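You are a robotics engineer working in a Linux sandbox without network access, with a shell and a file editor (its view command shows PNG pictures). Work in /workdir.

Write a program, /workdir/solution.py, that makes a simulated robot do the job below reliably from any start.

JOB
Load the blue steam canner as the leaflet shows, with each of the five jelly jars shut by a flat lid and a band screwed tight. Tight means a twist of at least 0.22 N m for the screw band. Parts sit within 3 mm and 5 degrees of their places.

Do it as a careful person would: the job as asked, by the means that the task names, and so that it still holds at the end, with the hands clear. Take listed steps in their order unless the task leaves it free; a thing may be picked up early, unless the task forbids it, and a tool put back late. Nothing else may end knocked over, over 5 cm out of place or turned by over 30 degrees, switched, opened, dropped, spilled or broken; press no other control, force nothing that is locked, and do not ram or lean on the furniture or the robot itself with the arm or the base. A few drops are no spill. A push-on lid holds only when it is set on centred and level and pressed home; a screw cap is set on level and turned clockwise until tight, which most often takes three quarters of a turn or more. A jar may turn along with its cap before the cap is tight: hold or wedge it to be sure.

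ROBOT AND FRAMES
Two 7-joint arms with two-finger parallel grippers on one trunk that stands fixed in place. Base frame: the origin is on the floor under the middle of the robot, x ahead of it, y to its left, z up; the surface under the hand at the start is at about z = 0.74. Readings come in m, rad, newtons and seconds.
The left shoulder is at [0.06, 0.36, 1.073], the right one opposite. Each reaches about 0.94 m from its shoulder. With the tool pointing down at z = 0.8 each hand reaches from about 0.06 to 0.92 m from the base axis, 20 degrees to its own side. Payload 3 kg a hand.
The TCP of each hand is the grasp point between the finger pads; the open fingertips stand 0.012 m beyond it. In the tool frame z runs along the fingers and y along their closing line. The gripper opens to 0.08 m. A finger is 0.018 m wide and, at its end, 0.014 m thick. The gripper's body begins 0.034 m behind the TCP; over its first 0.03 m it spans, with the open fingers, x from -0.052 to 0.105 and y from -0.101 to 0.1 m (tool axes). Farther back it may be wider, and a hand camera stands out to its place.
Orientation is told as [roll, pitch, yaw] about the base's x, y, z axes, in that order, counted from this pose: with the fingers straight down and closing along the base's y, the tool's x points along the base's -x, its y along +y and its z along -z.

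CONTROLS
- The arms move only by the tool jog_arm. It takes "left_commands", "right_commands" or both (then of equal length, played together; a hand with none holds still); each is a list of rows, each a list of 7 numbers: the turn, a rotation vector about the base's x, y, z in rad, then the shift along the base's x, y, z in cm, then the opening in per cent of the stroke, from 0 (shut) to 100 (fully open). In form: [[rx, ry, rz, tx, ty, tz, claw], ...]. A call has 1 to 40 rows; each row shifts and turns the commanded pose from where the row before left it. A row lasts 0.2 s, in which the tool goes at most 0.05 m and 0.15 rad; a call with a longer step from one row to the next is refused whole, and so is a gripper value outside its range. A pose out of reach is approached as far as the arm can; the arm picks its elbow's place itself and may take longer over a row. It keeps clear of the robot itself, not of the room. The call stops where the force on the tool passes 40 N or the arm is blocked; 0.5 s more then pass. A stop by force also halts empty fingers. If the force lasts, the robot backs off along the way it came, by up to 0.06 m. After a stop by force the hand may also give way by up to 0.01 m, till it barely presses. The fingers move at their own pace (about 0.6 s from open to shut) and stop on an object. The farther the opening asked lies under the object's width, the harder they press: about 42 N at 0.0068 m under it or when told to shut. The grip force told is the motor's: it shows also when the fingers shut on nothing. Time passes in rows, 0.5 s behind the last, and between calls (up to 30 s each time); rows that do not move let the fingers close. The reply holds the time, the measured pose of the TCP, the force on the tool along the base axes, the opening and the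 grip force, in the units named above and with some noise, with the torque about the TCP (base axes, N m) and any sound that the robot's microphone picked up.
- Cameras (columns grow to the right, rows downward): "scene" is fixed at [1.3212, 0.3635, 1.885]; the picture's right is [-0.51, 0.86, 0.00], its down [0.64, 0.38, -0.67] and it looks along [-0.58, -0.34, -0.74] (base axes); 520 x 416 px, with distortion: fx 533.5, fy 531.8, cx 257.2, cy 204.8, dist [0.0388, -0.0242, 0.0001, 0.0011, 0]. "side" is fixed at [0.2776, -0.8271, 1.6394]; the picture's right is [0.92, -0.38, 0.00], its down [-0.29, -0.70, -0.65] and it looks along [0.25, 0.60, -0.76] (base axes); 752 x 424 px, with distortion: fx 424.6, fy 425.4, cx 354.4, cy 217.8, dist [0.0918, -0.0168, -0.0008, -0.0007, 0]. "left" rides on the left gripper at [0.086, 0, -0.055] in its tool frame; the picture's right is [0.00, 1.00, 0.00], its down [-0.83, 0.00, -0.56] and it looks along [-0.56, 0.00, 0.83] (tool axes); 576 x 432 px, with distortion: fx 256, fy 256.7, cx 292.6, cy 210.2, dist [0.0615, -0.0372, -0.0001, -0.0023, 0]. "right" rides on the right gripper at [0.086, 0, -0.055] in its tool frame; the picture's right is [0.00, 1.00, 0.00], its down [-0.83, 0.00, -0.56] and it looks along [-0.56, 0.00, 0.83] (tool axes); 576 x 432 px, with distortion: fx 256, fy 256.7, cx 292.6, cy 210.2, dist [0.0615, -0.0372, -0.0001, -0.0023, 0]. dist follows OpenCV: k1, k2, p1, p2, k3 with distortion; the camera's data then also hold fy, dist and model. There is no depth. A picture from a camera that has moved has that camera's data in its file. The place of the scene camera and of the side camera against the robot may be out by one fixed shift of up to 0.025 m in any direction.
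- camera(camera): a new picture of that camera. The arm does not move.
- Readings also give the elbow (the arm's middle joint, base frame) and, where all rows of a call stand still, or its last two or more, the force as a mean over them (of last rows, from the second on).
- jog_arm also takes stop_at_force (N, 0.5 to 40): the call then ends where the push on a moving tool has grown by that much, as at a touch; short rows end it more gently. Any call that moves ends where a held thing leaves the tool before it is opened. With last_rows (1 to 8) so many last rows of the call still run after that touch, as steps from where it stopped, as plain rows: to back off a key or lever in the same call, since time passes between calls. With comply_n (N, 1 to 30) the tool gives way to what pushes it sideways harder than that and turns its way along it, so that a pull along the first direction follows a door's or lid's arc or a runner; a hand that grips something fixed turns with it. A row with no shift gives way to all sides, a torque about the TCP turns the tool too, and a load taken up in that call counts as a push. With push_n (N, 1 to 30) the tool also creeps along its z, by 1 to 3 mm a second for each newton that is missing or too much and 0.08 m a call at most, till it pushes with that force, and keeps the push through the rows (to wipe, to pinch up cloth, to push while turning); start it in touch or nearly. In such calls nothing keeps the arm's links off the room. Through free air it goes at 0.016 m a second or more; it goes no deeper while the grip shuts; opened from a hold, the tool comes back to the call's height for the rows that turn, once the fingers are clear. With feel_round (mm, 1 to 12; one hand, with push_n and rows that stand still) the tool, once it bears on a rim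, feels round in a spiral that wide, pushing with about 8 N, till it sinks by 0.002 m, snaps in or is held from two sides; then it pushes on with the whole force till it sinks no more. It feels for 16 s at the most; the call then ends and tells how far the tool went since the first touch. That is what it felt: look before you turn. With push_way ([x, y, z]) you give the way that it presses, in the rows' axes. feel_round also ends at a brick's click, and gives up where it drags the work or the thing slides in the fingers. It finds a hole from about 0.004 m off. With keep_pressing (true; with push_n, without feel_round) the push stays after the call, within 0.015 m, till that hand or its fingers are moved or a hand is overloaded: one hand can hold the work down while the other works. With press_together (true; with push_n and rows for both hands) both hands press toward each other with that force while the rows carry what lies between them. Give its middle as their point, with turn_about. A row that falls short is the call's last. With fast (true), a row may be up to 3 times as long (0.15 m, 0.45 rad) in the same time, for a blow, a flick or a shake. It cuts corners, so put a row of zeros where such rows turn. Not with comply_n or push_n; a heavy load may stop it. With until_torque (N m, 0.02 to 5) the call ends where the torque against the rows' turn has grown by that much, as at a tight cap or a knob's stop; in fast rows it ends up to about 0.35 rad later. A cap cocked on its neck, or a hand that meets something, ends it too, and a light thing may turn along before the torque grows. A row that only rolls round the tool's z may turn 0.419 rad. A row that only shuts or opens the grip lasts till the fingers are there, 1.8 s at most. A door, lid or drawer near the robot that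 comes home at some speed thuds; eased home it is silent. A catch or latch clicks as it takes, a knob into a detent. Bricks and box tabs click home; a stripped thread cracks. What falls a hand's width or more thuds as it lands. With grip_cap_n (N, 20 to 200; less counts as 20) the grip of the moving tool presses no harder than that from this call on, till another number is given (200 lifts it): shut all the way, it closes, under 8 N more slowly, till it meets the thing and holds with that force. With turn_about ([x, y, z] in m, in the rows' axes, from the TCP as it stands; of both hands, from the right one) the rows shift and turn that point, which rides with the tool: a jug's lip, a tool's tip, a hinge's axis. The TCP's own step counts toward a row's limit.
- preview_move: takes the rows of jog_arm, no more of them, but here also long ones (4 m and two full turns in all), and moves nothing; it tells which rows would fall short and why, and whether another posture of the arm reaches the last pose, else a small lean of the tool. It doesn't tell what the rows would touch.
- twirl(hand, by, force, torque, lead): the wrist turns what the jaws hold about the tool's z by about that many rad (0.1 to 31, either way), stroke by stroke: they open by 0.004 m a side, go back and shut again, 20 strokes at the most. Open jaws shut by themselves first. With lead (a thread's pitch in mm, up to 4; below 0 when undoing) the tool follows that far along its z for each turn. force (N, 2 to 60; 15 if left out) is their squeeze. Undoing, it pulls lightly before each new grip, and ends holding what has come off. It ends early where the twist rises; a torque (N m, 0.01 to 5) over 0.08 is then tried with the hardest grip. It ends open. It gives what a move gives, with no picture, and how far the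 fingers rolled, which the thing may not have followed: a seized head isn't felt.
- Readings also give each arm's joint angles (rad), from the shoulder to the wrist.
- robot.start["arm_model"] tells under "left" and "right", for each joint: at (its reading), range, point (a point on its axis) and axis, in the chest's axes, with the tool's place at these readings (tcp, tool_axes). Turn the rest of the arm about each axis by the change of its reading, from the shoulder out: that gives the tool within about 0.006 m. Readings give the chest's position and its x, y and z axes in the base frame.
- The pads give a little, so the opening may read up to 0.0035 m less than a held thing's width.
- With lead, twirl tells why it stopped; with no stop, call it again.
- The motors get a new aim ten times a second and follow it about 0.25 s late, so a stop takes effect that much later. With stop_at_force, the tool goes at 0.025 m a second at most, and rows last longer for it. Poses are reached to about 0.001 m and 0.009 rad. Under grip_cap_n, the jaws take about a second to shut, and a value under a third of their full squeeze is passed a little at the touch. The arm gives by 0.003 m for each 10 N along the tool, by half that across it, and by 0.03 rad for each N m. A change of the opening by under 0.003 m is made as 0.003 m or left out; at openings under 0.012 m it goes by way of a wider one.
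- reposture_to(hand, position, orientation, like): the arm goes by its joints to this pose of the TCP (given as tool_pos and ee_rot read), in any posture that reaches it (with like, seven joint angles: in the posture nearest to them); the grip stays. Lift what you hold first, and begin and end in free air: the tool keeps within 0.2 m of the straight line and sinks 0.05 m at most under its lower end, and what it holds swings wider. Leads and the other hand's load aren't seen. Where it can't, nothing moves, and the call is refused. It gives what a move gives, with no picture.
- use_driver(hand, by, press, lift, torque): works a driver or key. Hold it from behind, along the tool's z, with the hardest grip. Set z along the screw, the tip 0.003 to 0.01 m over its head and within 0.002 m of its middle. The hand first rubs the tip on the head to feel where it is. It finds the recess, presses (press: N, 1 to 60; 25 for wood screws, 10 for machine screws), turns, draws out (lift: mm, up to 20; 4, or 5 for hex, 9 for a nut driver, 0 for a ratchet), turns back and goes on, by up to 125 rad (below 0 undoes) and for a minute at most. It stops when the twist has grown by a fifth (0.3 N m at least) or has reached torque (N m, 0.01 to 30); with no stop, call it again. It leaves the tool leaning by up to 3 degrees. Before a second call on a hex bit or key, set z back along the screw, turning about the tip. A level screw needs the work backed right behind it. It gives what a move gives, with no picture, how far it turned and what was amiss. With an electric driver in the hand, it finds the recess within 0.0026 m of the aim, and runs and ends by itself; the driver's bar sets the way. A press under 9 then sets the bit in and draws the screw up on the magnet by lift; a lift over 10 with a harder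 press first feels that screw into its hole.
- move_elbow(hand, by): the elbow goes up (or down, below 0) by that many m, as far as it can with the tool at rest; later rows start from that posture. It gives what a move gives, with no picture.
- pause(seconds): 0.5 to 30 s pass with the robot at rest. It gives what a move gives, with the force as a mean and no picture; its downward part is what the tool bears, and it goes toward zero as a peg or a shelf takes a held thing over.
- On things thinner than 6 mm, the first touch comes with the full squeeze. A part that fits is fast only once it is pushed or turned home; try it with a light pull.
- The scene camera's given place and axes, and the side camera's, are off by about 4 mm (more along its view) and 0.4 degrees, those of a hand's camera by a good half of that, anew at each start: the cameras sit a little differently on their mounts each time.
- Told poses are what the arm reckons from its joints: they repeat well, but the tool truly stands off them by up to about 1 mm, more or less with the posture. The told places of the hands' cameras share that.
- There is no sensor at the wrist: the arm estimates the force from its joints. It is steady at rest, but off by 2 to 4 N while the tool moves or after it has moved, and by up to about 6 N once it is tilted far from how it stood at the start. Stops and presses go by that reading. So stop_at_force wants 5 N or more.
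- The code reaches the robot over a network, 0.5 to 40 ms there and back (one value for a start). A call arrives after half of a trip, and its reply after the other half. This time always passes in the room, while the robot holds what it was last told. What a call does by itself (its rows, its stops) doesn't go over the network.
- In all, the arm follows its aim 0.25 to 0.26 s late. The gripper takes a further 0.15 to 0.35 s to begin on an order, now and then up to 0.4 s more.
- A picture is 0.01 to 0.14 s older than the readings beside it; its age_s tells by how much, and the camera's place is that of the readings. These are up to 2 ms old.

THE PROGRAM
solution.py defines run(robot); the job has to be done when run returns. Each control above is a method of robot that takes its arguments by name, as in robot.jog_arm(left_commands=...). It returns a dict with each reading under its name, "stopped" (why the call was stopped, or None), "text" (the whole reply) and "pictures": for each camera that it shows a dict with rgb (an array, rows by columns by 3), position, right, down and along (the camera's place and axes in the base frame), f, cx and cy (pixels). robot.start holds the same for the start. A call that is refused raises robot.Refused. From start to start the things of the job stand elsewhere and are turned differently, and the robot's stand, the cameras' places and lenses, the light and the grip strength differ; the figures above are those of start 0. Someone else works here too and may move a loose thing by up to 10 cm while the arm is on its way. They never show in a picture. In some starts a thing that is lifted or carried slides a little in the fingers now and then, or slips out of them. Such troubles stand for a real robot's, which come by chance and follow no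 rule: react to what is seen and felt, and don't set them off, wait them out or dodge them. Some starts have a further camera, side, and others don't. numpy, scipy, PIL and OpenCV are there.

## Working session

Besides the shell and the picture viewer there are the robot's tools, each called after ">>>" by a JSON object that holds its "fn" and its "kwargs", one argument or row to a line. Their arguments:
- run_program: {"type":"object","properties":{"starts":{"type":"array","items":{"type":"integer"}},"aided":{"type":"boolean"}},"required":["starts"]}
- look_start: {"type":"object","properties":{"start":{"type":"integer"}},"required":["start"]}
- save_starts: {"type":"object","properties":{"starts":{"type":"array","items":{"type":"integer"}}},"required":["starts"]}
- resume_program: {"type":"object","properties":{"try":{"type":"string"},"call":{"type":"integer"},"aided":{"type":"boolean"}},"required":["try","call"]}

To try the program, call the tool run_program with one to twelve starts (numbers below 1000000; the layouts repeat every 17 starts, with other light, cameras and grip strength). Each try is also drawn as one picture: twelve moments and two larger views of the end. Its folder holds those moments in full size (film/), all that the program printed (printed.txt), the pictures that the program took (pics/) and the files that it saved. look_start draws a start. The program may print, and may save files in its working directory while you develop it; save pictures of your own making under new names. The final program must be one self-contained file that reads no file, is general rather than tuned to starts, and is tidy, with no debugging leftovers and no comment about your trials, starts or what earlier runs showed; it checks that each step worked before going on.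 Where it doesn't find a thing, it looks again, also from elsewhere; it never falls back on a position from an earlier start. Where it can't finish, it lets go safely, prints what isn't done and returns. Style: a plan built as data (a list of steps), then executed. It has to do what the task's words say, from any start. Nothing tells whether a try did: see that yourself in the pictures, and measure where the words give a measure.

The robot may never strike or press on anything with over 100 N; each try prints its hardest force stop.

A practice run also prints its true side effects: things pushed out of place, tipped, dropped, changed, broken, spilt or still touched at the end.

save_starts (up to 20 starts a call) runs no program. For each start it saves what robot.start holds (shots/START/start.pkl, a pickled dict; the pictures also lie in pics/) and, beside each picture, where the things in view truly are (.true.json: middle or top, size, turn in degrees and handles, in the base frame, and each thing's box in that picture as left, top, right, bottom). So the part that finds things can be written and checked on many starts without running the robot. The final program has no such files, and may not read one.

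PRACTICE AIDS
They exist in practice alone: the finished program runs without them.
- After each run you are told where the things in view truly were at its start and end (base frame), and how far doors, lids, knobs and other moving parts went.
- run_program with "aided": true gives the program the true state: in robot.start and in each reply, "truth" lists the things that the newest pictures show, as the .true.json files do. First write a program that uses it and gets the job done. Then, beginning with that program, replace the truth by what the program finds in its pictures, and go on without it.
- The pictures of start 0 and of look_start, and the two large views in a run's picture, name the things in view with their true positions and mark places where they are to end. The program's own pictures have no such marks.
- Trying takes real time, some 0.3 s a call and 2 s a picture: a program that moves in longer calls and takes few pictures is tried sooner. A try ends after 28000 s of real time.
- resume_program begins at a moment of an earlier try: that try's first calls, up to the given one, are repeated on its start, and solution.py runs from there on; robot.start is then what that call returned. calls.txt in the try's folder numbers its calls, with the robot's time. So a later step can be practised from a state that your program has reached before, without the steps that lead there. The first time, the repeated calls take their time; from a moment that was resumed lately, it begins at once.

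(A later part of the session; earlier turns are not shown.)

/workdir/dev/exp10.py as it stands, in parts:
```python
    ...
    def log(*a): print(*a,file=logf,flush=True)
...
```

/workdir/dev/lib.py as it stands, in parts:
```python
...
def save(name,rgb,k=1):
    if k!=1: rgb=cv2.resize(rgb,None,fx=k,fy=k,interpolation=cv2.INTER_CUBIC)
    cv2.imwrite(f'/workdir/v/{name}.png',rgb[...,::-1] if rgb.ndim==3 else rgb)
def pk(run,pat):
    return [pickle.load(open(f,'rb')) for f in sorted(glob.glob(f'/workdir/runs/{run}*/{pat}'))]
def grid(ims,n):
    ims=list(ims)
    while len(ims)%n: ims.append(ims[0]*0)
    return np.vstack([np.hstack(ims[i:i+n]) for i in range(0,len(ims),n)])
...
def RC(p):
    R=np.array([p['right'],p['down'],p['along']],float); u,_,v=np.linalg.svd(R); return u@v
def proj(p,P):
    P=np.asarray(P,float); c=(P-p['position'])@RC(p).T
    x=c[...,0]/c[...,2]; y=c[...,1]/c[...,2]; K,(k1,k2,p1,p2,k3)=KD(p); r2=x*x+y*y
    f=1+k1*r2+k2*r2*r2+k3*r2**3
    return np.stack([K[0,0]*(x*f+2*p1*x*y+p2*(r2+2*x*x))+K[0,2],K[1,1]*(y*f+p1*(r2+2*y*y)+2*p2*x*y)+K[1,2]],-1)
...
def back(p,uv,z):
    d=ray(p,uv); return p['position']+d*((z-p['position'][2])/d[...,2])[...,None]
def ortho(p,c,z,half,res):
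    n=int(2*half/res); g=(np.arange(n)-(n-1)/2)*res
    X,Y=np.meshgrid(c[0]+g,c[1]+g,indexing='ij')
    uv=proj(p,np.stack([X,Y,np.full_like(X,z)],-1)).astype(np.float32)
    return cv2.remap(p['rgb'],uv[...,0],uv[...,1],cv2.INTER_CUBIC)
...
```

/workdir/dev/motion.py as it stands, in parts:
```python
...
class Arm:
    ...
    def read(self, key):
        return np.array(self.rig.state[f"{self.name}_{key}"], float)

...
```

View /workdir/runs/011_start18/film.png

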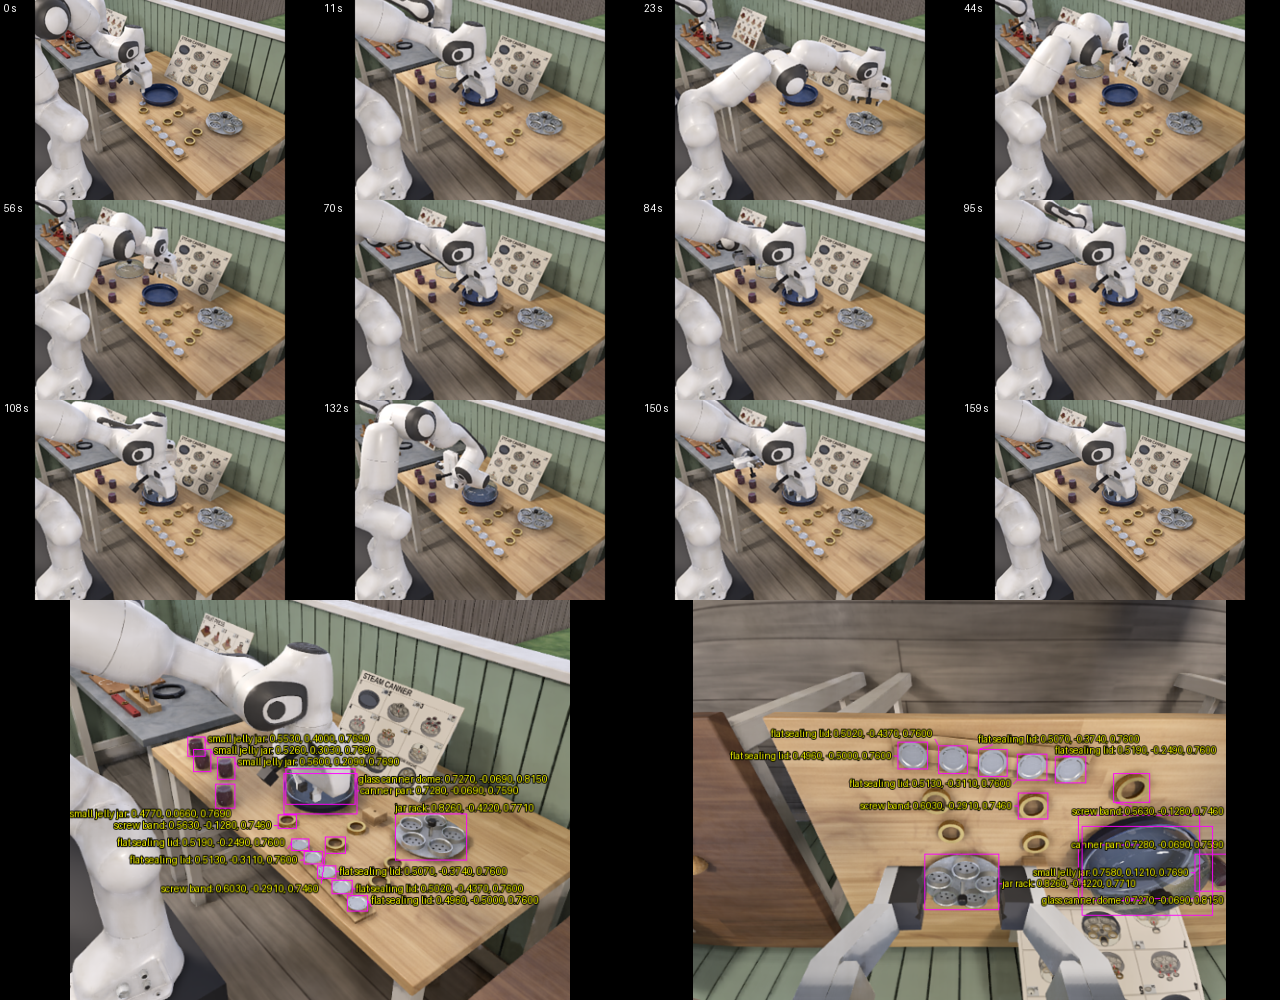

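```bash
cd /workdir && sed -n 33,40p runs/011_start18/calls.txt; python3 -c "
import sys; sys.path.insert(0,'dev')
from lib import *
ims=[]
for s in (17,19,20,21,30,23,28):
    for p in pk(f'011_start{s}','p*thermo.pkl'):
        t=[t for t in p['truth'] if 'therm' in t['name']][0]; u=proj(p['pic'],t['centre']).astype(int)
        im=cv2.copyMakeBorder(p['pic']['rgb'],80,80,80,80,0)[u[1]+10:u[1]+150,u[0]+10:u[0]+150]; ims.append(im)
save('a',grid(ims,6),2.2)
"
```

```text
33 41.1 s jog_arm
34 41.2 s camera
35 43.9 s jog_arm
36 43.9 s camera
37 47.4 s jog_arm
38 48.5 s jog_arm
39 50.4 s jog_arm
40 51.7 s jog_arm
```

View /workdir/v/a.png

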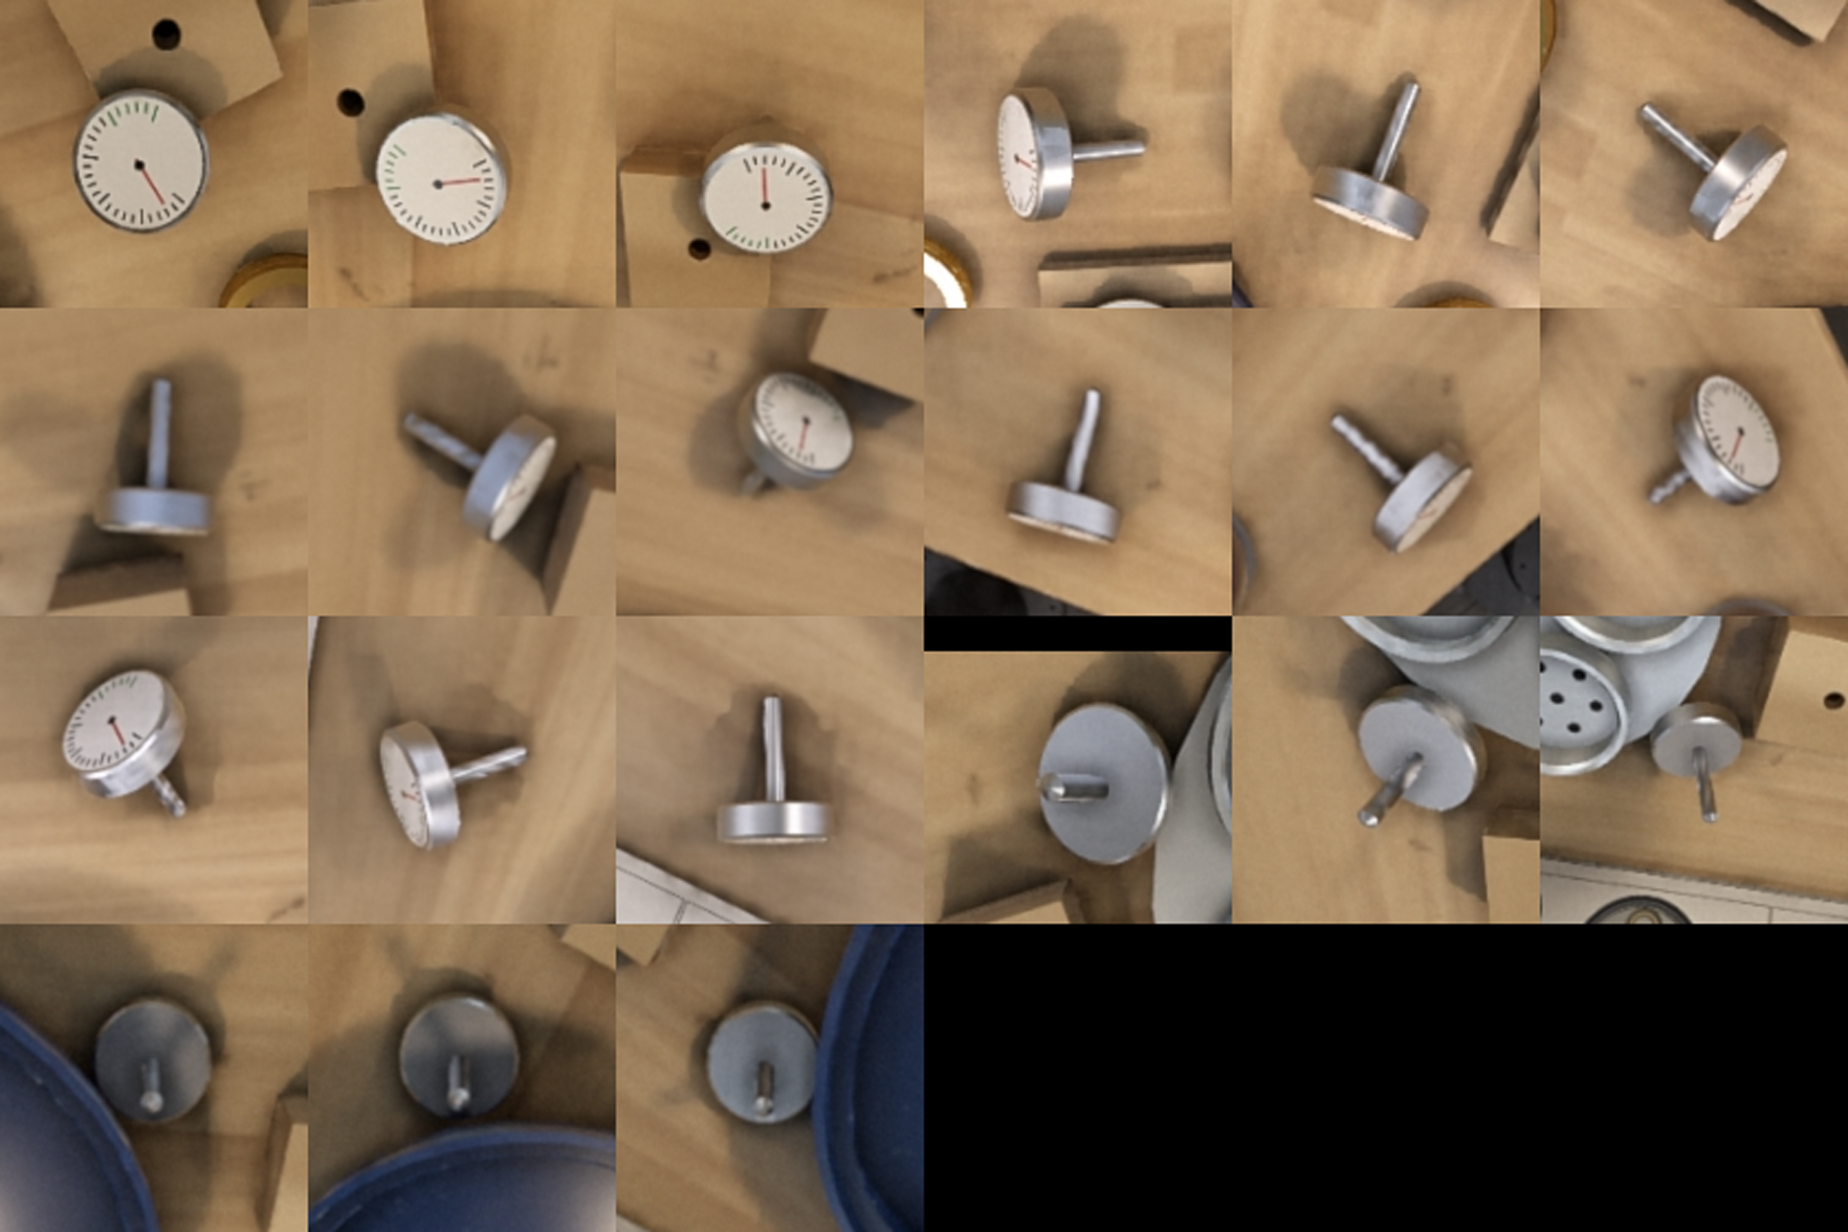

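```bash
cd /workdir
cat > dev/t1.py <<'E'
import sys; sys.path.insert(0,'/workdir/dev')
from lib import *
from scipy.optimize import least_squares
from scipy.spatial.transform import Rotation as Rot
from scipy import ndimage
def holes(p,c,z):
    cell=.0005; half=.11
    im=np.log(ortho(p,c,z,half,cell).astype(np.float32).mean(2)+8); n=len(im)
    d=cv2.GaussianBlur(im,(0,0),6)-cv2.GaussianBlur(im,(0,0),2.5)
    ring=cv2.morphologyEx(cv2.GaussianBlur(im,(0,0),1.5),cv2.MORPH_BLACKHAT,cv2.getStructuringElement(cv2.MORPH_ELLIPSE,(15,15)))
    pk_=np.argwhere((d==ndimage.maximum_filter(d,11))&(d>.15)&(ring>.4))
    pk_=pk_[(pk_>1).all(1)&(pk_<n-2).all(1)]
    out=[]
    for i,j in pk_:
        a=.5*(d[i+1,j]-d[i-1,j])/(2*d[i,j]-d[i+1,j]-d[i-1,j]); b=.5*(d[i,j+1]-d[i,j-1])/(2*d[i,j]-d[i,j+1]-d[i,j-1])
        out.append([c[0]+(i+a-(n-1)/2)*cell,c[1]+(j+b-(n-1)/2)*cell,z])
    return np.array(out)
def fix(p,x):
    q=dict(p); R=RC(p); q['position']=np.array(p['position'])+x[:3]@R; R2=Rot.from_rotvec(x[3:6]).as_matrix()@R
    q['right'],q['down'],q['along']=R2; return q
def model(x,y,a,rp,rh,psi,z):
    k=np.radians(72*np.arange(5))+a; h=np.radians(60*np.arange(6))+a+psi
    P=np.c_[np.cos(k),np.sin(k)]*rp; H=np.r_[[[0,0]],np.c_[np.cos(h),np.sin(h)]*rh]
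    return np.c_[(P[:,None]+H).reshape(-1,2)+[x,y],np.full(35,z)]
if __name__=='__main__':
  out={}
  for s in (17,19,20,21,30,18,22,23,28,31,32,26):
    for h in ('right','left'):
        P=pk(f'011_start{s}',f'p*{h}_cal.pkl'); t=[t for t in P[0]['truth'] if t['name']=='jar rack'][0]; c=np.array(t['centre']); z=c[2]-0.020
        UV=[proj(p['pic'],holes(p['pic'],c,z)) for p in P]
        x=np.r_[np.zeros(6),c[:2],np.radians(t['yaw']-18),.06,.0163,np.radians(18)]
        for gate in (.007,.003,.001):
            M=model(*x[6:],z); pairs=[]
            for p,uv in zip(P,UV):
                B=back(fix(p['pic'],x),uv,z); D=np.linalg.norm(B[:,None]-M,axis=2); ok=D.min(1)<gate; pairs.append((uv[ok],D.argmin(1)[ok]))
            f=lambda x:np.concatenate([(proj(fix(p['pic'],x),model(*x[6:],z)[i])-uv).ravel() for p,(uv,i) in zip(P,pairs)]+[x[:3]/.003*.5,x[3:6]/.005*.5])
            r=least_squares(f,x,loss='soft_l1',f_scale=.5,x_scale=.001); x=r.x
        print(s,h,[len(i) for _,i in pairs],'rms',r.fun[:-6].std().round(2),'dt',(x[:3]*1e3).round(1),'dr',np.degrees(x[3:6]).round(2),'err',((x[6:8]-c[:2])*1e3).round(1),round((np.degrees(x[8])+18-t['yaw']),1),(x[9:11]*1e3).round(2),np.degrees(x[11]).round(1))
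        out[s,h]=x[:6]
  pickle.dump(out,open('/workdir/dev/cal011.pkl','wb'))
E
python3 dev/t1.py
```

```text
17 right [35, 34, 35] rms 0.24 dt [ 1.6 -0.9 -1.9] dr [ 0.18 -0.    0.08] err [0.6 0.2] -0.0 [59.96 16.02] 18.0
17 left [35, 34, 35] rms 0.19 dt [-1.3 -0.3 -0.7] dr [ 0.1  -0.17 -0.07] err [0.4 0.7] -0.2 [60.85 16.24] 18.0
19 right [34, 35, 35] rms 0.27 dt [-0.2 -0.1  1. ] dr [0.24 0.14 0.01] err [ 0.3 -0.4] -0.4 [60.35 16.14] 18.0
19 left [34, 34, 35] rms 0.13 dt [-0.8 -0.4  0.6] dr [ 0.02 -0.17 -0.13] err [-0.9 -0.3] -0.2 [59.59 15.91] 18.0
20 right [23, 30, 35] rms 0.42 dt [-1.   1.  -0.2] dr [ 0.17 -0.08 -0.16] err [ 0.4 -0.2] -0.2 [61.42 16.4 ] 18.0
20 left [35, 34, 35] rms 0.31 dt [ 0.6 -1.1 -5.8] dr [-0.27 -0.09 -0.19] err [ 0.6 -0.1] -0.5 [60.87 16.24] 18.0
21 right [35, 34, 35] rms 0.15 dt [ 0.1 -0.3  0.5] dr [ 0.14 -0.08 -0.19] err [0.8 0.4] 0.3 [58.95 15.75] 18.0
21 left [35, 34, 35] rms 0.12 dt [-0.8 -1.6 -0.1] dr [ 0.06 -0.06 -0.06] err [ 0.9 -0.4] 0.0 [58.93 15.72] 18.0
30 right [35, 35, 34] rms 0.26 dt [ 0.1  0.8 -0.7] dr [ 0.06  0.06 -0.02] err [0.3 0.6] -0.4 [59.78 15.96] 18.0
30 left [35, 35, 35] rms 0.21 dt [2.  1.2 1.7] dr [-0.06  0.02  0.05] err [ 0.5 -0.2] -0.1 [58.74 15.68] 18.0
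18 right [17, 14, 35] rms 0.56 dt [ 0.1  2.1 -0.3] dr [-0.52 -0.05 -0.04] err [-0.1 -0. ] 0.0 [61.44 16.38] 18.0Traceback (most recent call last):
  File "/workdir/dev/t1.py", line 30, in <module>
    UV=[proj(p['pic'],holes(p['pic'],c,z)) for p in P]
        ~~~~^^^^^^^^^^^^^^^^^^^^^^^^^^^^^^
  File "/workdir/dev/lib.py", line 26, in proj
    P=np.asarray(P,float); c=(P-p['position'])@RC(p).T
                              ~^~~~~~~~~~~~~~
ValueError: operands could not be broadcast together with shapes (0,) (3,) 
```

```bash
cd /workdir && cat > dev/head.py <<'E'
import itertools

import cv2
import numpy as np
from scipy import ndimage
from scipy.optimize import least_squares
from scipy.spatial.transform import Rotation

TABLE = 0.74
UP = np.array([0.0, 0.0, 1.0])
TOOL_DOWN = np.diag([-1.0, 1.0, -1.0])


def unit(v):
    v = np.asarray(v, float)
    return v / np.linalg.norm(v, axis=-1, keepdims=True)


def turn(vector):
    return Rotation.from_rotvec(vector).as_matrix()


def heading(angle):
    return np.stack([np.cos(angle), np.sin(angle), np.zeros_like(angle)], -1)


def wrap(angle):
    return (angle + np.pi) % (2 * np.pi) - np.pi


def at(point, z):
    return np.array([point[0], point[1], z], float)


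def apart(a, b):
    """The level distance between points."""
    return np.linalg.norm(np.asarray(a)[..., :2] - np.asarray(b)[..., :2], axis=-1)


def bearing(point, origin):
    return np.arctan2(point[1] - origin[1], point[0] - origin[0])

E
cat > dev/view.py <<'E'

def sample(image, uv):
    """The image's values between its pixels; zero outside it."""
    flat = uv.reshape(-1, 2).astype(np.float32)
    padded = np.zeros((-(-len(flat) // 1024) * 1024, 2), np.float32)
    padded[:len(flat)] = flat
    values = cv2.remap(image, padded.reshape(-1, 1024, 2), None, cv2.INTER_LINEAR)
    return values.reshape(-1, *image.shape[2:])[:len(flat)].reshape(uv.shape[:-1] + image.shape[2:])


class View:
    """A picture of a hand's camera, with its colours and edges and without the hand itself."""

    def __init__(self, picture, mount, tcp, tool, opening):
        self.picture, self.tcp, self.tool = picture, tcp, tool
        self.focal = np.array([picture["f"], picture.get("fy", picture["f"])])
        self.middle = np.array([picture["cx"], picture["cy"]])
        self.distortion = np.array(picture.get("dist", np.zeros(5)), float)
        self.remount(mount)
        self.rgb = cv2.GaussianBlur(picture["rgb"].astype(np.float32), (0, 0), 0.7)
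        self.free = self.mask_hand(opening)
        slope = cv2.Scharr(self.rgb, -1, 1, 0) + 1j * cv2.Scharr(self.rgb, -1, 0, 1)
        twice, power = (slope ** 2).sum(2), (abs(slope) ** 2).sum(2)
        twice *= self.free / (power + 12 * np.percentile(power, 40) + 2e4)
        self.edges = np.dstack([twice.real, twice.imag, self.free]).astype(np.float32)

    def remount(self, mount):
        """Correct the camera's told place by a shift and a turn in its own axes."""
        told = Rotation.from_matrix([self.picture[key] for key in ("right", "down", "along")]).as_matrix()
        self.origin = self.picture["position"] + mount[:3] @ told
        self.axes = turn(mount[3:]) @ told

    def mask_hand(self, opening):
        mask = np.ones(self.rgb.shape[:2], np.uint8)
        for side, (low, high) in itertools.product((-1, 1), zip(FINGER, FINGER[1:])):
            corners = [(x, side * (opening / 2 + y), z) for z, *ys in (low, high) for y in ys for x in (-0.011, 0.011)]
            outline = self.pixels(self.tcp + corners @ self.tool.T).astype(np.int32)
            cv2.fillConvexPoly(mask, cv2.convexHull(outline), 0)
        mask[-25:] = 0
        return cv2.erode(mask, np.ones((5, 5)), borderValue=0).astype(np.float32)

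    def pixels(self, points):
        local = (points - self.origin) @ self.axes.T
        x, y = np.moveaxis(local[..., :2] / np.maximum(local[..., 2:], 1e-3), -1, 0)
        k1, k2, p1, p2, k3 = self.distortion
        r2 = np.minimum(x * x + y * y, 2.3)
        radial = 1 + r2 * (k1 + r2 * (k2 + r2 * k3)) + 2 * np.clip(p1 * y + p2 * x, -0.1, 0.1)
        return np.stack([x * radial + p2 * r2, y * radial + p1 * r2], -1) * self.focal + self.middle

    def ground(self, uv, z):
        """Where the rays of these pixels meet the level z."""
        flat = cv2.undistortPoints(((uv - self.middle) / self.focal).reshape(-1, 1, 2), np.eye(3), self.distortion)
        rays = np.c_[flat[:, 0], np.ones(len(flat))] @ self.axes
        return self.origin + rays * (z - self.origin[2]) / rays[:, 2:]

    def follow(self, curves):
        """For each point of the curves: how well an edge runs along it (-1 to 1) and whether it is in view."""
        uv = self.pixels(curves)
        way = np.gradient(uv[..., 0] + 1j * uv[..., 1], axis=-1) ** 2
        found = sample(self.edges, uv)
        return -(found[..., 0] * way.real + found[..., 1] * way.imag) / (abs(way) + 1e-9), found[..., 2]
E
cat > dev/consts.py <<'E'

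FINGER = [(0.012, -0.001, 0.015), (-0.010, -0.001, 0.017), (-0.034, 0.002, 0.027), (-0.045, 0.0, 0.030)]  # z, inner, outer
E
cat > dev/dv.py <<'E'
import sys,os,pickle,glob; sys.path.insert(0,'/workdir/dev')
import lib
from lib import pk,save,grid
for _f in ('head','consts','view','find'):
    if os.path.exists(f'/workdir/dev/{_f}.py'): exec(compile(open(f'/workdir/dev/{_f}.py').read(),_f,'exec'))
def hand(p):
    d=lambda h:np.linalg.norm(np.array(p['state'][h+'_tool_pos'])-p['pic']['position']); return min(('left','right'),key=d)
def V(p,mount=np.zeros(6)):
    h=hand(p); s=p['state']
    return View(p['pic'],mount,np.array(s[h+'_tool_pos']),Rotation.from_euler('xyz',s[h+'_ee_rot']).as_matrix()@TOOL_DOWN,s[h+'_width'])
def TT(p,name): return [t for t in p['truth'] if name in t['name']]
def TC(p,name): return [np.array(t['centre']) for t in TT(p,name)]
S11=(17,19,20,21,30,18,22,23,28,31,32,26)
def draw(v,curves,k=2,col=(0,255,0)):
    im=cv2.resize(v.picture['rgb'],None,fx=k,fy=k,interpolation=cv2.INTER_CUBIC)
    for u,w in ((v.pixels(np.concatenate([np.reshape(c,(-1,3)) for c in curves]))+.5)*k-.5) if len(curves) else []:
        if abs(u)<1e4 and abs(w)<1e4: cv2.circle(im,(int(round(u)),int(round(w))),1,col,-1)
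    return im
E
python3 - <<'E'
import sys; sys.path.insert(0,'/workdir/dev')
from dv import *
ims=[]
for r,f in (('011_start20','p006*'),('009_start1','p023*'),('011_start28','p000*')):
    p=pk(r,f)[0]; v=V(p); ims+= [(v.rgb*(.4+.6*v.free[...,None])).astype(np.uint8), np.dstack([np.hypot(v.edges[...,0],v.edges[...,1])*255]*3).astype(np.uint8)]
save('a',grid(ims,2),1.2)
E
```

```text
(no output)
```

View /workdir/v/a.png

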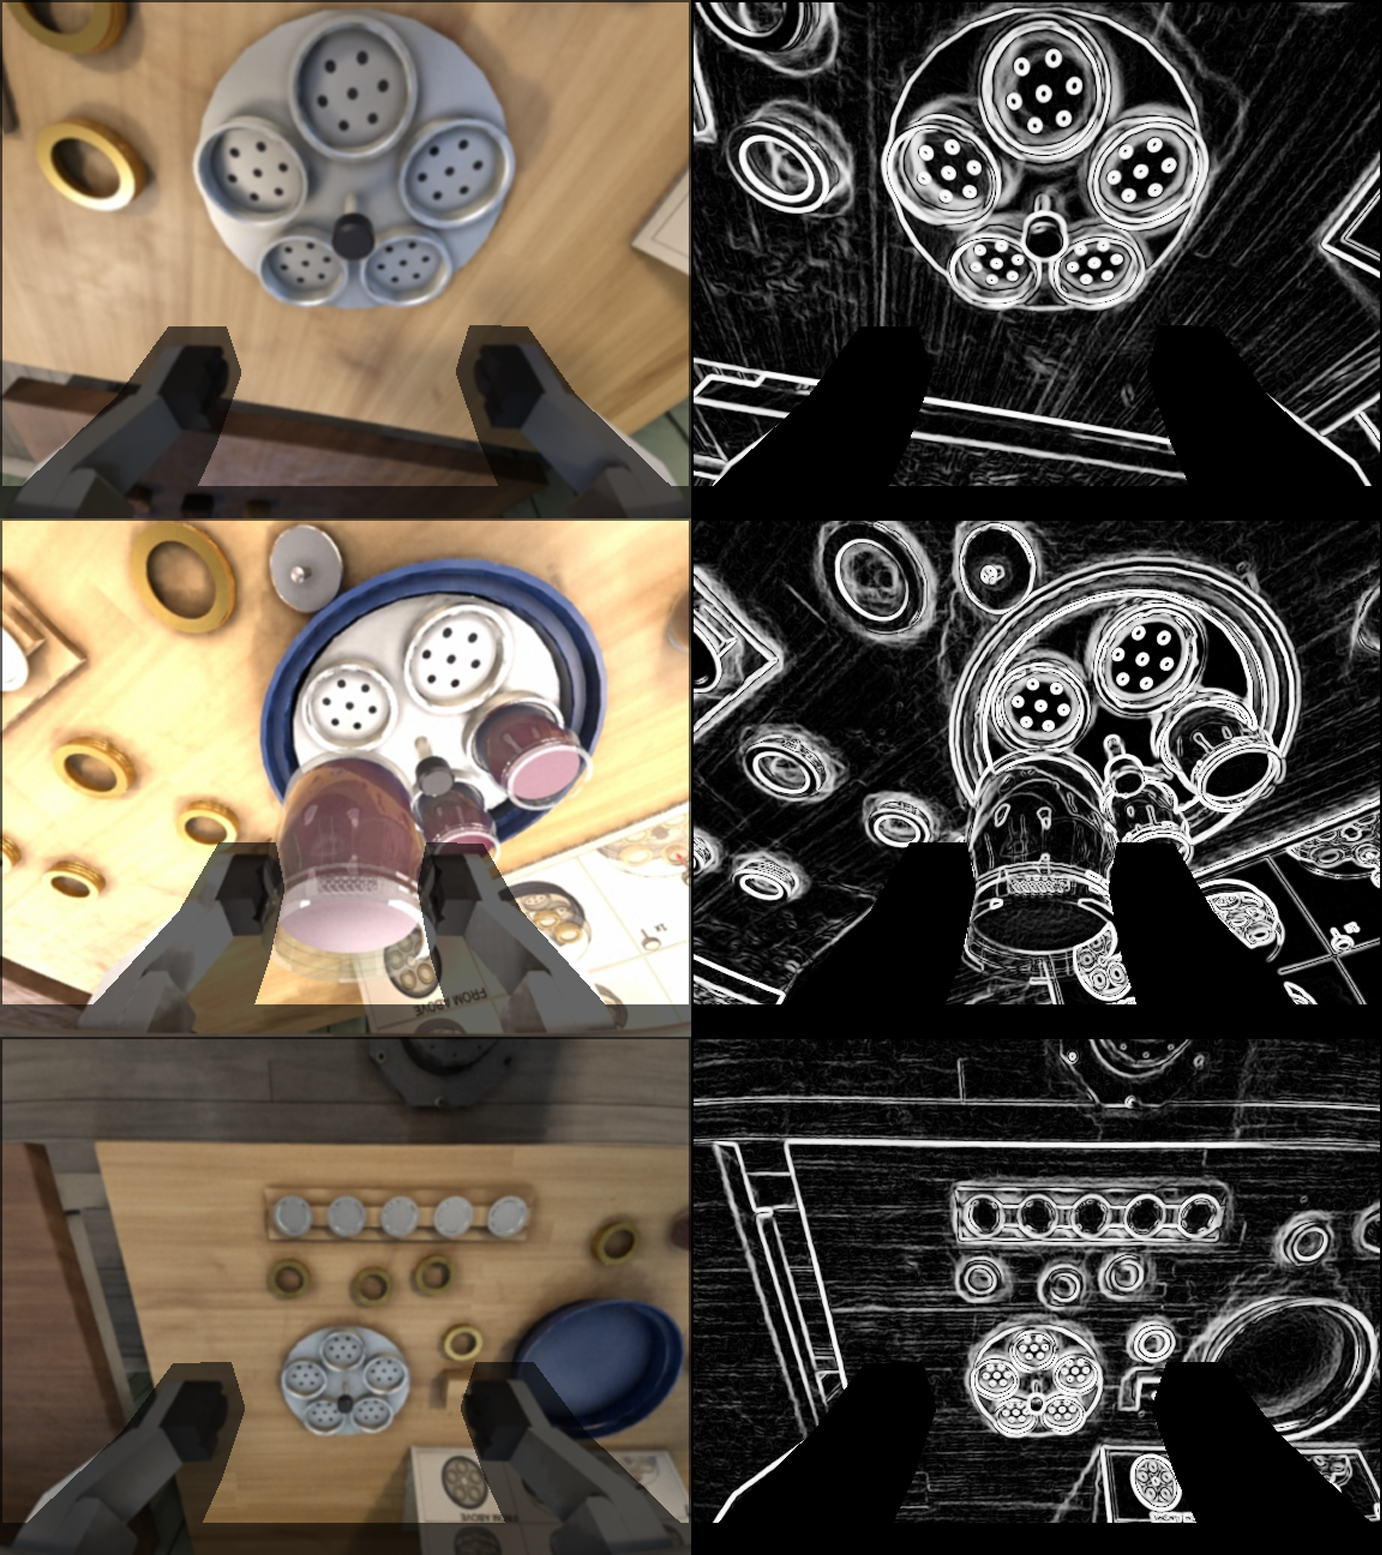

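```bash
cd /workdir && python3 - <<'E'
s=open('dev/view.py').read()
s=s.replace("twice *= self.free / (power + 12 * np.percentile(power, 40) + 2e4)","twice *= self.free / (cv2.dilate(power, np.ones((5, 5))) + 12 * np.percentile(power, 40) + 2e4)")
s+='''
    def plan(self, centre, half, cell):
        """The picture laid out on a level square round the centre: its points, colours and what is in view."""
        steps = np.arange(-half, half, cell)
        points = centre + np.stack(np.meshgrid(steps, steps, [0.0], indexing="ij"), -1)[:, :, 0]
        uv = self.pixels(points)
        return points, sample(self.rgb, uv), sample(self.free, uv) > 0.99
'''
open('dev/view.py','w').write(s)
open('dev/consts.py','w').write('''
FINGER = [(0.012, -0.001, 0.015), (-0.010, 0.0, 0.018), (-0.030, 0.006, 0.030), (-0.045, 0.0, 0.036)]  # z, inner, outer
POCKET_RADIUS, HOLE_RADIUS = 0.060, 0.016
''')
open('dev/find.py','w').write('''

def dark_dots(view, centre, half):
    """The middles of small dark spots on the centre's level."""
    cell = 0.0006
    points, rgb, free = view.plan(centre, half, cell)
    light = np.log(rgb.mean(2) + 8)
    depth = cv2.GaussianBlur(light, (0, 0), 5) - cv2.GaussianBlur(light, (0, 0), 2)
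    closed = cv2.morphologyEx(light, cv2.MORPH_BLACKHAT, cv2.getStructuringElement(cv2.MORPH_ELLIPSE, (19, 19)))
    peaks = (depth == ndimage.maximum_filter(depth, 9)) & (depth > 0.06) & (closed > 0.25)
    i, j = np.nonzero(peaks & ndimage.binary_erosion(free, iterations=4))
    dots = points[i, j]
    for axis, (a, b) in enumerate([(depth[i - 1, j], depth[i + 1, j]), (depth[i, j - 1], depth[i, j + 1])]):
        dots[:, axis] += cell * (b - a) / (4 * depth[i, j] - 2 * a - 2 * b + 1e-9)
    return dots


def rack_holes(pose, z):
    """The rack's steam holes: seven in each of the five pockets."""
    x, y, yaw = pose
    pockets = POCKET_RADIUS * heading(yaw + np.radians(np.arange(0, 360, 72)))
    rosette = np.r_[[[0, 0, 0]], HOLE_RADIUS * heading(yaw + np.radians(np.arange(18, 378, 60)))]
    return (pockets[:, None] + rosette).reshape(-1, 3) + (x, y, z)


def match(dots, holes, gate):
    """Which dots lie on which holes."""
    gaps = apart(dots[:, None], holes)
    near = np.nonzero(gaps.min(1) < gate)[0]
    return near, gaps.argmin(1)[near]


def find_rack(view, near, reach):
    """The rack's x, y and yaw from the holes of its empty pockets, or None."""
    dots = dark_dots(view, near, reach + 0.09)
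    spokes = abs(apart(dots[:, None], dots) - HOLE_RADIUS) < 0.002
    guesses = [(*(hub - POCKET_RADIUS * heading(yaw))[:2], yaw + k * 2 * np.pi / 5)
               for hub in dots[spokes.sum(1) >= 5] for yaw in np.radians(np.arange(0, 360, 2)) for k in range(5)
               if apart(hub - POCKET_RADIUS * heading(yaw), near) < reach]
    return dots, guesses
''')
E
cat > dev/t2.py <<'E'
from dv import *
def calibrate(views,pose,z):
    seen=[v.pixels(dark_dots(v,at(pose,z),0.1)) for v in views]
    x=np.r_[np.zeros(6),pose]
    for gate in (.007,.003,.0012):
        pairs=[]
        for v,uv in zip(views,seen):
            v.remount(x[:6]); d,h=match(v.ground(uv,z),rack_holes(x[6:],z),gate); pairs.append((uv[d],h))
        def f(x):
            for v in views: v.remount(x[:6])
            return np.concatenate([(v.pixels(rack_holes(x[6:],z)[h])-uv).ravel() for v,(uv,h) in zip(views,pairs)]+[x[:3]/.002,x[3:6]/.003])
        r=least_squares(f,x,loss='soft_l1',f_scale=.7,x_scale=.001); x=r.x
    return x,[len(h) for _,h in pairs],[len(u) for u in seen],r.fun[:-6].std()
out={};A=[]
for s in S11:
    for h in ('right','left'):
        if (s,h)==(18,'left'): continue
        P=pk(f'011_start{s}',f'p*{h}_cal.pkl'); t=TT(P[0],'rack')[0]; c=np.array(t['centre'])
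        x,n,m,rms=calibrate([V(p) for p in P],[*c[:2],np.radians(t['yaw']-18)],0.751 if h=='right' else .755)
        print(s,h,n,m,round(rms,2),(x[:3]*1e3).round(1),np.degrees(x[3:6]).round(2),((x[6:8]-c[:2])*1e3).round(1)); out[s,h]=x[:6]; A.append(x[:6])
print(np.mean(A[::2][:5],0),np.mean(A,0),np.std(A,0))
pickle.dump(out,open('/workdir/dev/cal011.pkl','wb'))
E
cd dev && python3 t2.py
```

```text
17 right [35, 35, 35] [124, 135, 120] 0.24 [ 1.5 -0.4 -2. ] [ 0.05 -0.01  0.01] [0.6 0.2]
17 left [35, 34, 35] [173, 166, 161] 0.18 [-0.8 -0.4  2.1] [ 0.03 -0.04 -0.03] [0.4 0.6]
19 right [35, 35, 35] [127, 130, 123] 0.27 [-0.5  0.2  2.2] [0.1  0.05 0.02] [ 0.3 -0.4]
19 left [34, 34, 35] [184, 172, 172] 0.12 [-0.4 -0.2 -0.7] [ 0.01 -0.06 -0.05] [-0.8 -0.3]
20 right [29, 34, 35] [92, 104, 106] 0.48 [-0.7  0.5  4.6] [ 0.08 -0.01 -0.03] [ 0.4 -0.2]
20 left [35, 34, 35] [178, 188, 182] 0.31 [ 0.7 -2.  -2.9] [-0.13 -0.06 -0.04] [ 0.6 -0.1]
21 right [35, 35, 35] [130, 138, 114] 0.16 [ 0.3  0.5 -3. ] [ 0.07 -0.06 -0.04] [0.8 0.4]
21 left [35, 35, 35] [176, 176, 173] 0.11 [-0.6 -0.9 -3.6] [ 0.01 -0.02 -0.02] [ 0.9 -0.4]
30 right [35, 35, 35] [153, 140, 142] 0.26 [-0.1  1.  -1.4] [0.03 0.01 0.  ] [0.3 0.6]
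30 left [35, 35, 35] [190, 167, 177] 0.21 [ 1.9  1.7 -2.5] [ 0.   -0.01  0.01] [ 0.5 -0.2]
18 right [19, 18, 35] [107, 118, 125] 0.65 [0.1 0.1 4.3] [-0.16 -0.05 -0.04] [-0.1 -0. ]
22 right [35, 35, 35] [109, 125, 116] 0.16 [ 1.7  0.6 -4.1] [ 0.07 -0.11 -0.04] [ 0.3 -0.2]
22 left [35, 34, 35] [167, 161, 168] 0.22 [-0.8  1.3  1.4] [ 0.13 -0.02 -0.02] [-0.1  0.2]
23 right [35, 34, 35] [109, 132, 113] 0.11 [-1.2 -0.9 -3.6] [-0.03  0.04  0.01] [0.3 1.2]
23 left [32, 32, 19] [133, 123, 111] 0.25 [-0.2  2.6 -3.5] [-0.06  0.01  0.01] [-0.2 -0. ]
28 right [35, 35, 35] [106, 128, 113] 0.11 [ 1.8 -0.3  1.3] [ 0.06 -0.06 -0.02] [ 0.3 -0.8]
28 left [35, 35, 35] [197, 184, 169] 0.11 [ 1.5 -2.   0.7] [-0.06 -0.08 -0.03] [ 0.3 -0.1]
31 right [32, 34, 35] [138, 152, 132] 0.5 [-0.8 -1.   3.4] [-0.02 -0.   -0.02] [ 1.3 -0.7]
31 left [35, 33, 35] [174, 187, 176] 0.11 [ 1.9 -2.  -0.9] [-0.   -0.03 -0.01] [0.6 0.1]
32 right [35, 35, 35] [128, 135, 119] 0.12 [ 2.4 -0.   2.7] [-0.    0.01  0.03] [-0.5  0. ]
32 left [35, 35, 35] [194, 189, 170] 0.19 [ 0.6 -1.1 -2.9] [-0.04 -0.03 -0.01] [-1.1  0.1]
26 right [35, 35, 35] [132, 133, 119] 0.14 [ 0.1 -0.6 -1.5] [-0.05 -0.02 -0.01] [0.8 0.3]
26 left [35, 35, 35] [189, 182, 193] 0.13 [1.2 0.8 3.3] [ 0.06 -0.03 -0.01] [-0.  -0.7]
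[ 1.23715813e-04  3.58919671e-04  8.75271123e-05  1.16371875e-03
 -5.90368939e-05 -1.30176275e-04] [ 0.00041765 -0.00011004 -0.00028571  0.0001131  -0.00045291 -0.00025551] [0.00107539 0.00115017 0.00277752 0.00121844 0.00063689 0.00036727]
```

```bash
cd /workdir/dev && python3 - <<'E'
s=open('find.py').read()
a=s.index('def dark_dots'); b=s.index('def rack_holes')
s=s[:a]+'''def dark_dots(view, centre, half):
    """The middles of small spots on the centre's level that are darker than all round them."""
    cell = 0.0006
    points, rgb, free = view.plan(centre, half, cell)
    light = cv2.GaussianBlur(np.log(rgb.mean(2) + 8), (0, 0), 1.5)
    around = np.rint(8 * heading(np.arange(12) * np.pi / 6)[:, :2]).astype(int)
    contrast = np.min([np.roll(light, step, (0, 1)) for step in around], 0) - light
    depth = cv2.GaussianBlur(light, (0, 0), 5) - cv2.GaussianBlur(light, (0, 0), 1.5)
    peaks = (depth == ndimage.maximum_filter(depth, 9)) & (contrast > 0.15)
    i, j = np.nonzero(peaks & ndimage.binary_erosion(free, iterations=8))
    dots = points[i, j]
    for axis, (a, b) in enumerate([(depth[i - 1, j], depth[i + 1, j]), (depth[i, j - 1], depth[i, j + 1])]):
        dots[:, axis] += cell * (b - a) / (4 * depth[i, j] - 2 * a - 2 * b + 1e-9)
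    return dots


'''+s[b:]
open('find.py','w').write(s)
E
cat > t2.py <<'E'
from dv import *
def calibrate(views,pose,z,foc):
    seen=[v.pixels(dark_dots(v,at(pose,z),0.1)) for v in views]; f0=views[0].focal.copy()
    x=np.r_[np.zeros(6),pose,0]
    for gate in (.007,.004,.002):
        pairs=[]
        for v,uv in zip(views,seen):
            v.remount(x[:6]); d,h=match(v.ground(uv,z),rack_holes(x[6:9],z),gate); pairs.append((uv[d],h))
        def f(x):
            for v in views: v.remount(x[:6]); v.focal=f0*(1+x[9])
            return np.concatenate([(v.pixels(rack_holes(x[6:9],z)[h])-uv).ravel() for v,(uv,h) in zip(views,pairs)]+[x[:3]/.006,x[3:6]/.008,[x[9]/foc]])
        r=least_squares(f,x,loss='soft_l1',f_scale=.7,x_scale=.001); x=r.x
    return x,[len(h) for _,h in pairs],[len(u) for u in seen],r.fun[:-7].std()
out={};A=[]
for s in S11:
    for h in ('right','left'):
        if (s,h)==(18,'left'): continue
        P=pk(f'011_start{s}',f'p*{h}_cal.pkl'); t=TT(P[0],'rack')[0]; c=np.array(t['centre']); o=''
        for foc in (1e-5,.03):
            x,n,m,rms=calibrate([V(p) for p in P],[*c[:2],np.radians(t['yaw']-18)],0.751 if h=='right' else .755,foc)
            o+=f" | {round(rms,2)} {(x[:3]*1e3).round(1)} {np.degrees(x[3:6]).round(2)} f {x[9]*100:.2f}"
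        print(s,h[0],n,m,o); out[s,h]=x[:6]; A.append(x)
print(np.mean(A,0).round(4),np.std(A,0).round(4))
E
python3 t2.py
```

```text
17 r [35, 34, 35] [36, 35, 37]  | 0.24 [ 1.6 -0.8 -2. ] [0.16 0.01 0.05] f 0.00 | 0.23 [ 1.6 -0.8 -2.4] [0.16 0.01 0.06] f 0.23
17 l [35, 34, 35] [39, 38, 44]  | 0.17 [-1.2 -0.6  2.1] [ 0.09 -0.15 -0.07] f 0.00 | 0.17 [-1.2 -0.7  1.4] [ 0.1  -0.15 -0.07] f 0.45
19 r [34, 35, 35] [35, 37, 37]  | 0.26 [-0.2 -0.3  2.2] [0.23 0.12 0.03] f 0.00 | 0.26 [-0.2 -0.3  1.8] [0.23 0.12 0.03] f 0.25
19 l [34, 34, 35] [43, 48, 35]  | 0.11 [-0.7 -0.2 -0.7] [ 0.02 -0.15 -0.11] f 0.00 | 0.11 [-0.7 -0.2 -0.8] [ 0.02 -0.15 -0.11] f 0.07
20 r [35, 34, 34] [35, 34, 35]  | 0.53 [-0.4  0.2  4.8] [ 0.13  0.08 -0.02] f 0.00 | 0.53 [-0.4  0.2  4.8] [ 0.13  0.08 -0.02] f 0.01
20 l [35, 34, 35] [43, 42, 43]  | 0.3 [ 0.5 -1.6 -2.9] [-0.24 -0.1  -0.15] f 0.00 | 0.3 [ 0.5 -1.6 -3.2] [-0.24 -0.1  -0.15] f 0.15
21 r [35, 34, 34] [35, 34, 37]  | 0.16 [ 0.1  0.3 -3. ] [ 0.14 -0.1  -0.15] f 0.00 | 0.16 [ 0.1  0.3 -3.1] [ 0.14 -0.1  -0.15] f 0.05
21 l [35, 34, 35] [41, 45, 41]  | 0.1 [-0.8 -1.  -3.6] [ 0.06 -0.06 -0.05] f 0.00 | 0.1 [-0.8 -1.  -3.9] [ 0.07 -0.06 -0.05] f 0.14
30 r [35, 35, 34] [38, 35, 35]  | 0.26 [ 0.   1.  -1.5] [ 0.04  0.04 -0.01] f 0.00 | 0.26 [ 0.   1.  -1.6] [ 0.04  0.04 -0.01] f 0.06
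30 l [34, 34, 35] [39, 41, 41]  | 0.21 [ 2.   1.9 -2.5] [-0.05  0.02  0.04] f 0.00 | 0.21 [ 2.   1.9 -3.1] [-0.05  0.02  0.04] f 0.33
18 r [32, 32, 35] [35, 34, 37]  | 0.87 [0.3 1.1 4.7] [-0.46  0.03  0.  ] f -0.00 | 0.86 [0.1 1.1 6.9] [-0.48 -0.03 -0.04] f -1.27
22 r [35, 34, 35] [36, 34, 37]  | 0.15 [ 1.4  0.4 -4.1] [ 0.15 -0.19 -0.11] f 0.00 | 0.15 [ 1.4  0.4 -4.4] [ 0.15 -0.19 -0.11] f 0.17
22 l [35, 34, 34] [40, 36, 37]  | 0.19 [-1.   1.   1.4] [ 0.23 -0.08 -0.04] f 0.00 | 0.18 [-1.   0.9  0.5] [ 0.25 -0.08 -0.04] f 0.49
23 r [35, 34, 35] [36, 35, 39]  | 0.11 [-1.1 -0.8 -3.7] [-0.03  0.05  0.01] f 0.00 | 0.11 [-1.1 -0.9 -4. ] [-0.03  0.05  0.01] f 0.17
23 l [32, 32, 17] [36, 39, 19]  | 0.22 [-0.2  2.7 -3.4] [-0.1   0.02  0.04] f 0.00 | 0.19 [-0.1  2.3 -5.3] [0.02 0.04 0.03] f 0.95
28 r [35, 34, 34] [35, 34, 35]  | 0.1 [ 1.7 -0.6  1.3] [ 0.16 -0.11 -0.04] f 0.00 | 0.1 [ 1.7 -0.6  0.8] [ 0.17 -0.11 -0.04] f 0.28
28 l [35, 35, 35] [40, 42, 44]  | 0.1 [ 1.3 -1.9  0.7] [-0.11 -0.13 -0.07] f 0.00 | 0.1 [ 1.3 -1.9  0.2] [-0.1  -0.13 -0.07] f 0.29
31 r [35, 34, 35] [35, 36, 37]  | 0.52 [-0.7 -1.1  3.6] [-0.01  0.05 -0.04] f 0.00 | 0.52 [-0.7 -1.1  3.6] [-0.01  0.05 -0.04] f 0.01
31 l [35, 33, 35] [42, 42, 39]  | 0.11 [ 1.8 -2.2 -0.9] [ 0.03 -0.04 -0.  ] f 0.00 | 0.1 [ 1.9 -2.2 -1.6] [ 0.04 -0.04  0.  ] f 0.41
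32 r [35, 34, 35] [35, 34, 39]  | 0.1 [ 2.6 -0.   2.7] [-0.    0.08  0.09] f 0.00 | 0.1 [ 2.6 -0.   2.1] [0.   0.08 0.09] f 0.31
32 l [35, 33, 35] [39, 42, 39]  | 0.19 [ 0.6 -1.  -3. ] [-0.08 -0.03 -0.05] f 0.00 | 0.19 [ 0.6 -1.  -3.2] [-0.08 -0.03 -0.05] f 0.14
26 r [35, 35, 34] [36, 36, 38]  | 0.13 [-0.1 -0.5 -1.6] [-0.08 -0.06 -0.  ] f 0.00 | 0.13 [-0.1 -0.5 -1.9] [-0.08 -0.06 -0.  ] f 0.16
26 l [35, 35, 35] [39, 38, 39]  | 0.13 [1.2 0.6 3.3] [ 0.12 -0.04 -0.03] f 0.00 | 0.13 [1.2 0.5 2.4] [ 0.13 -0.04 -0.03] f 0.51
[ 4.0000e-04 -2.0000e-04 -6.0000e-04  5.0000e-04 -6.0000e-04 -5.0000e-04
  7.3310e-01 -2.2830e-01 -1.1657e+00  1.9000e-03] [1.1000e-03 1.1000e-03 3.1000e-03 2.7000e-03 1.4000e-03 1.0000e-03
 6.6800e-02 2.0180e-01 1.6283e+00 3.7000e-03]
```

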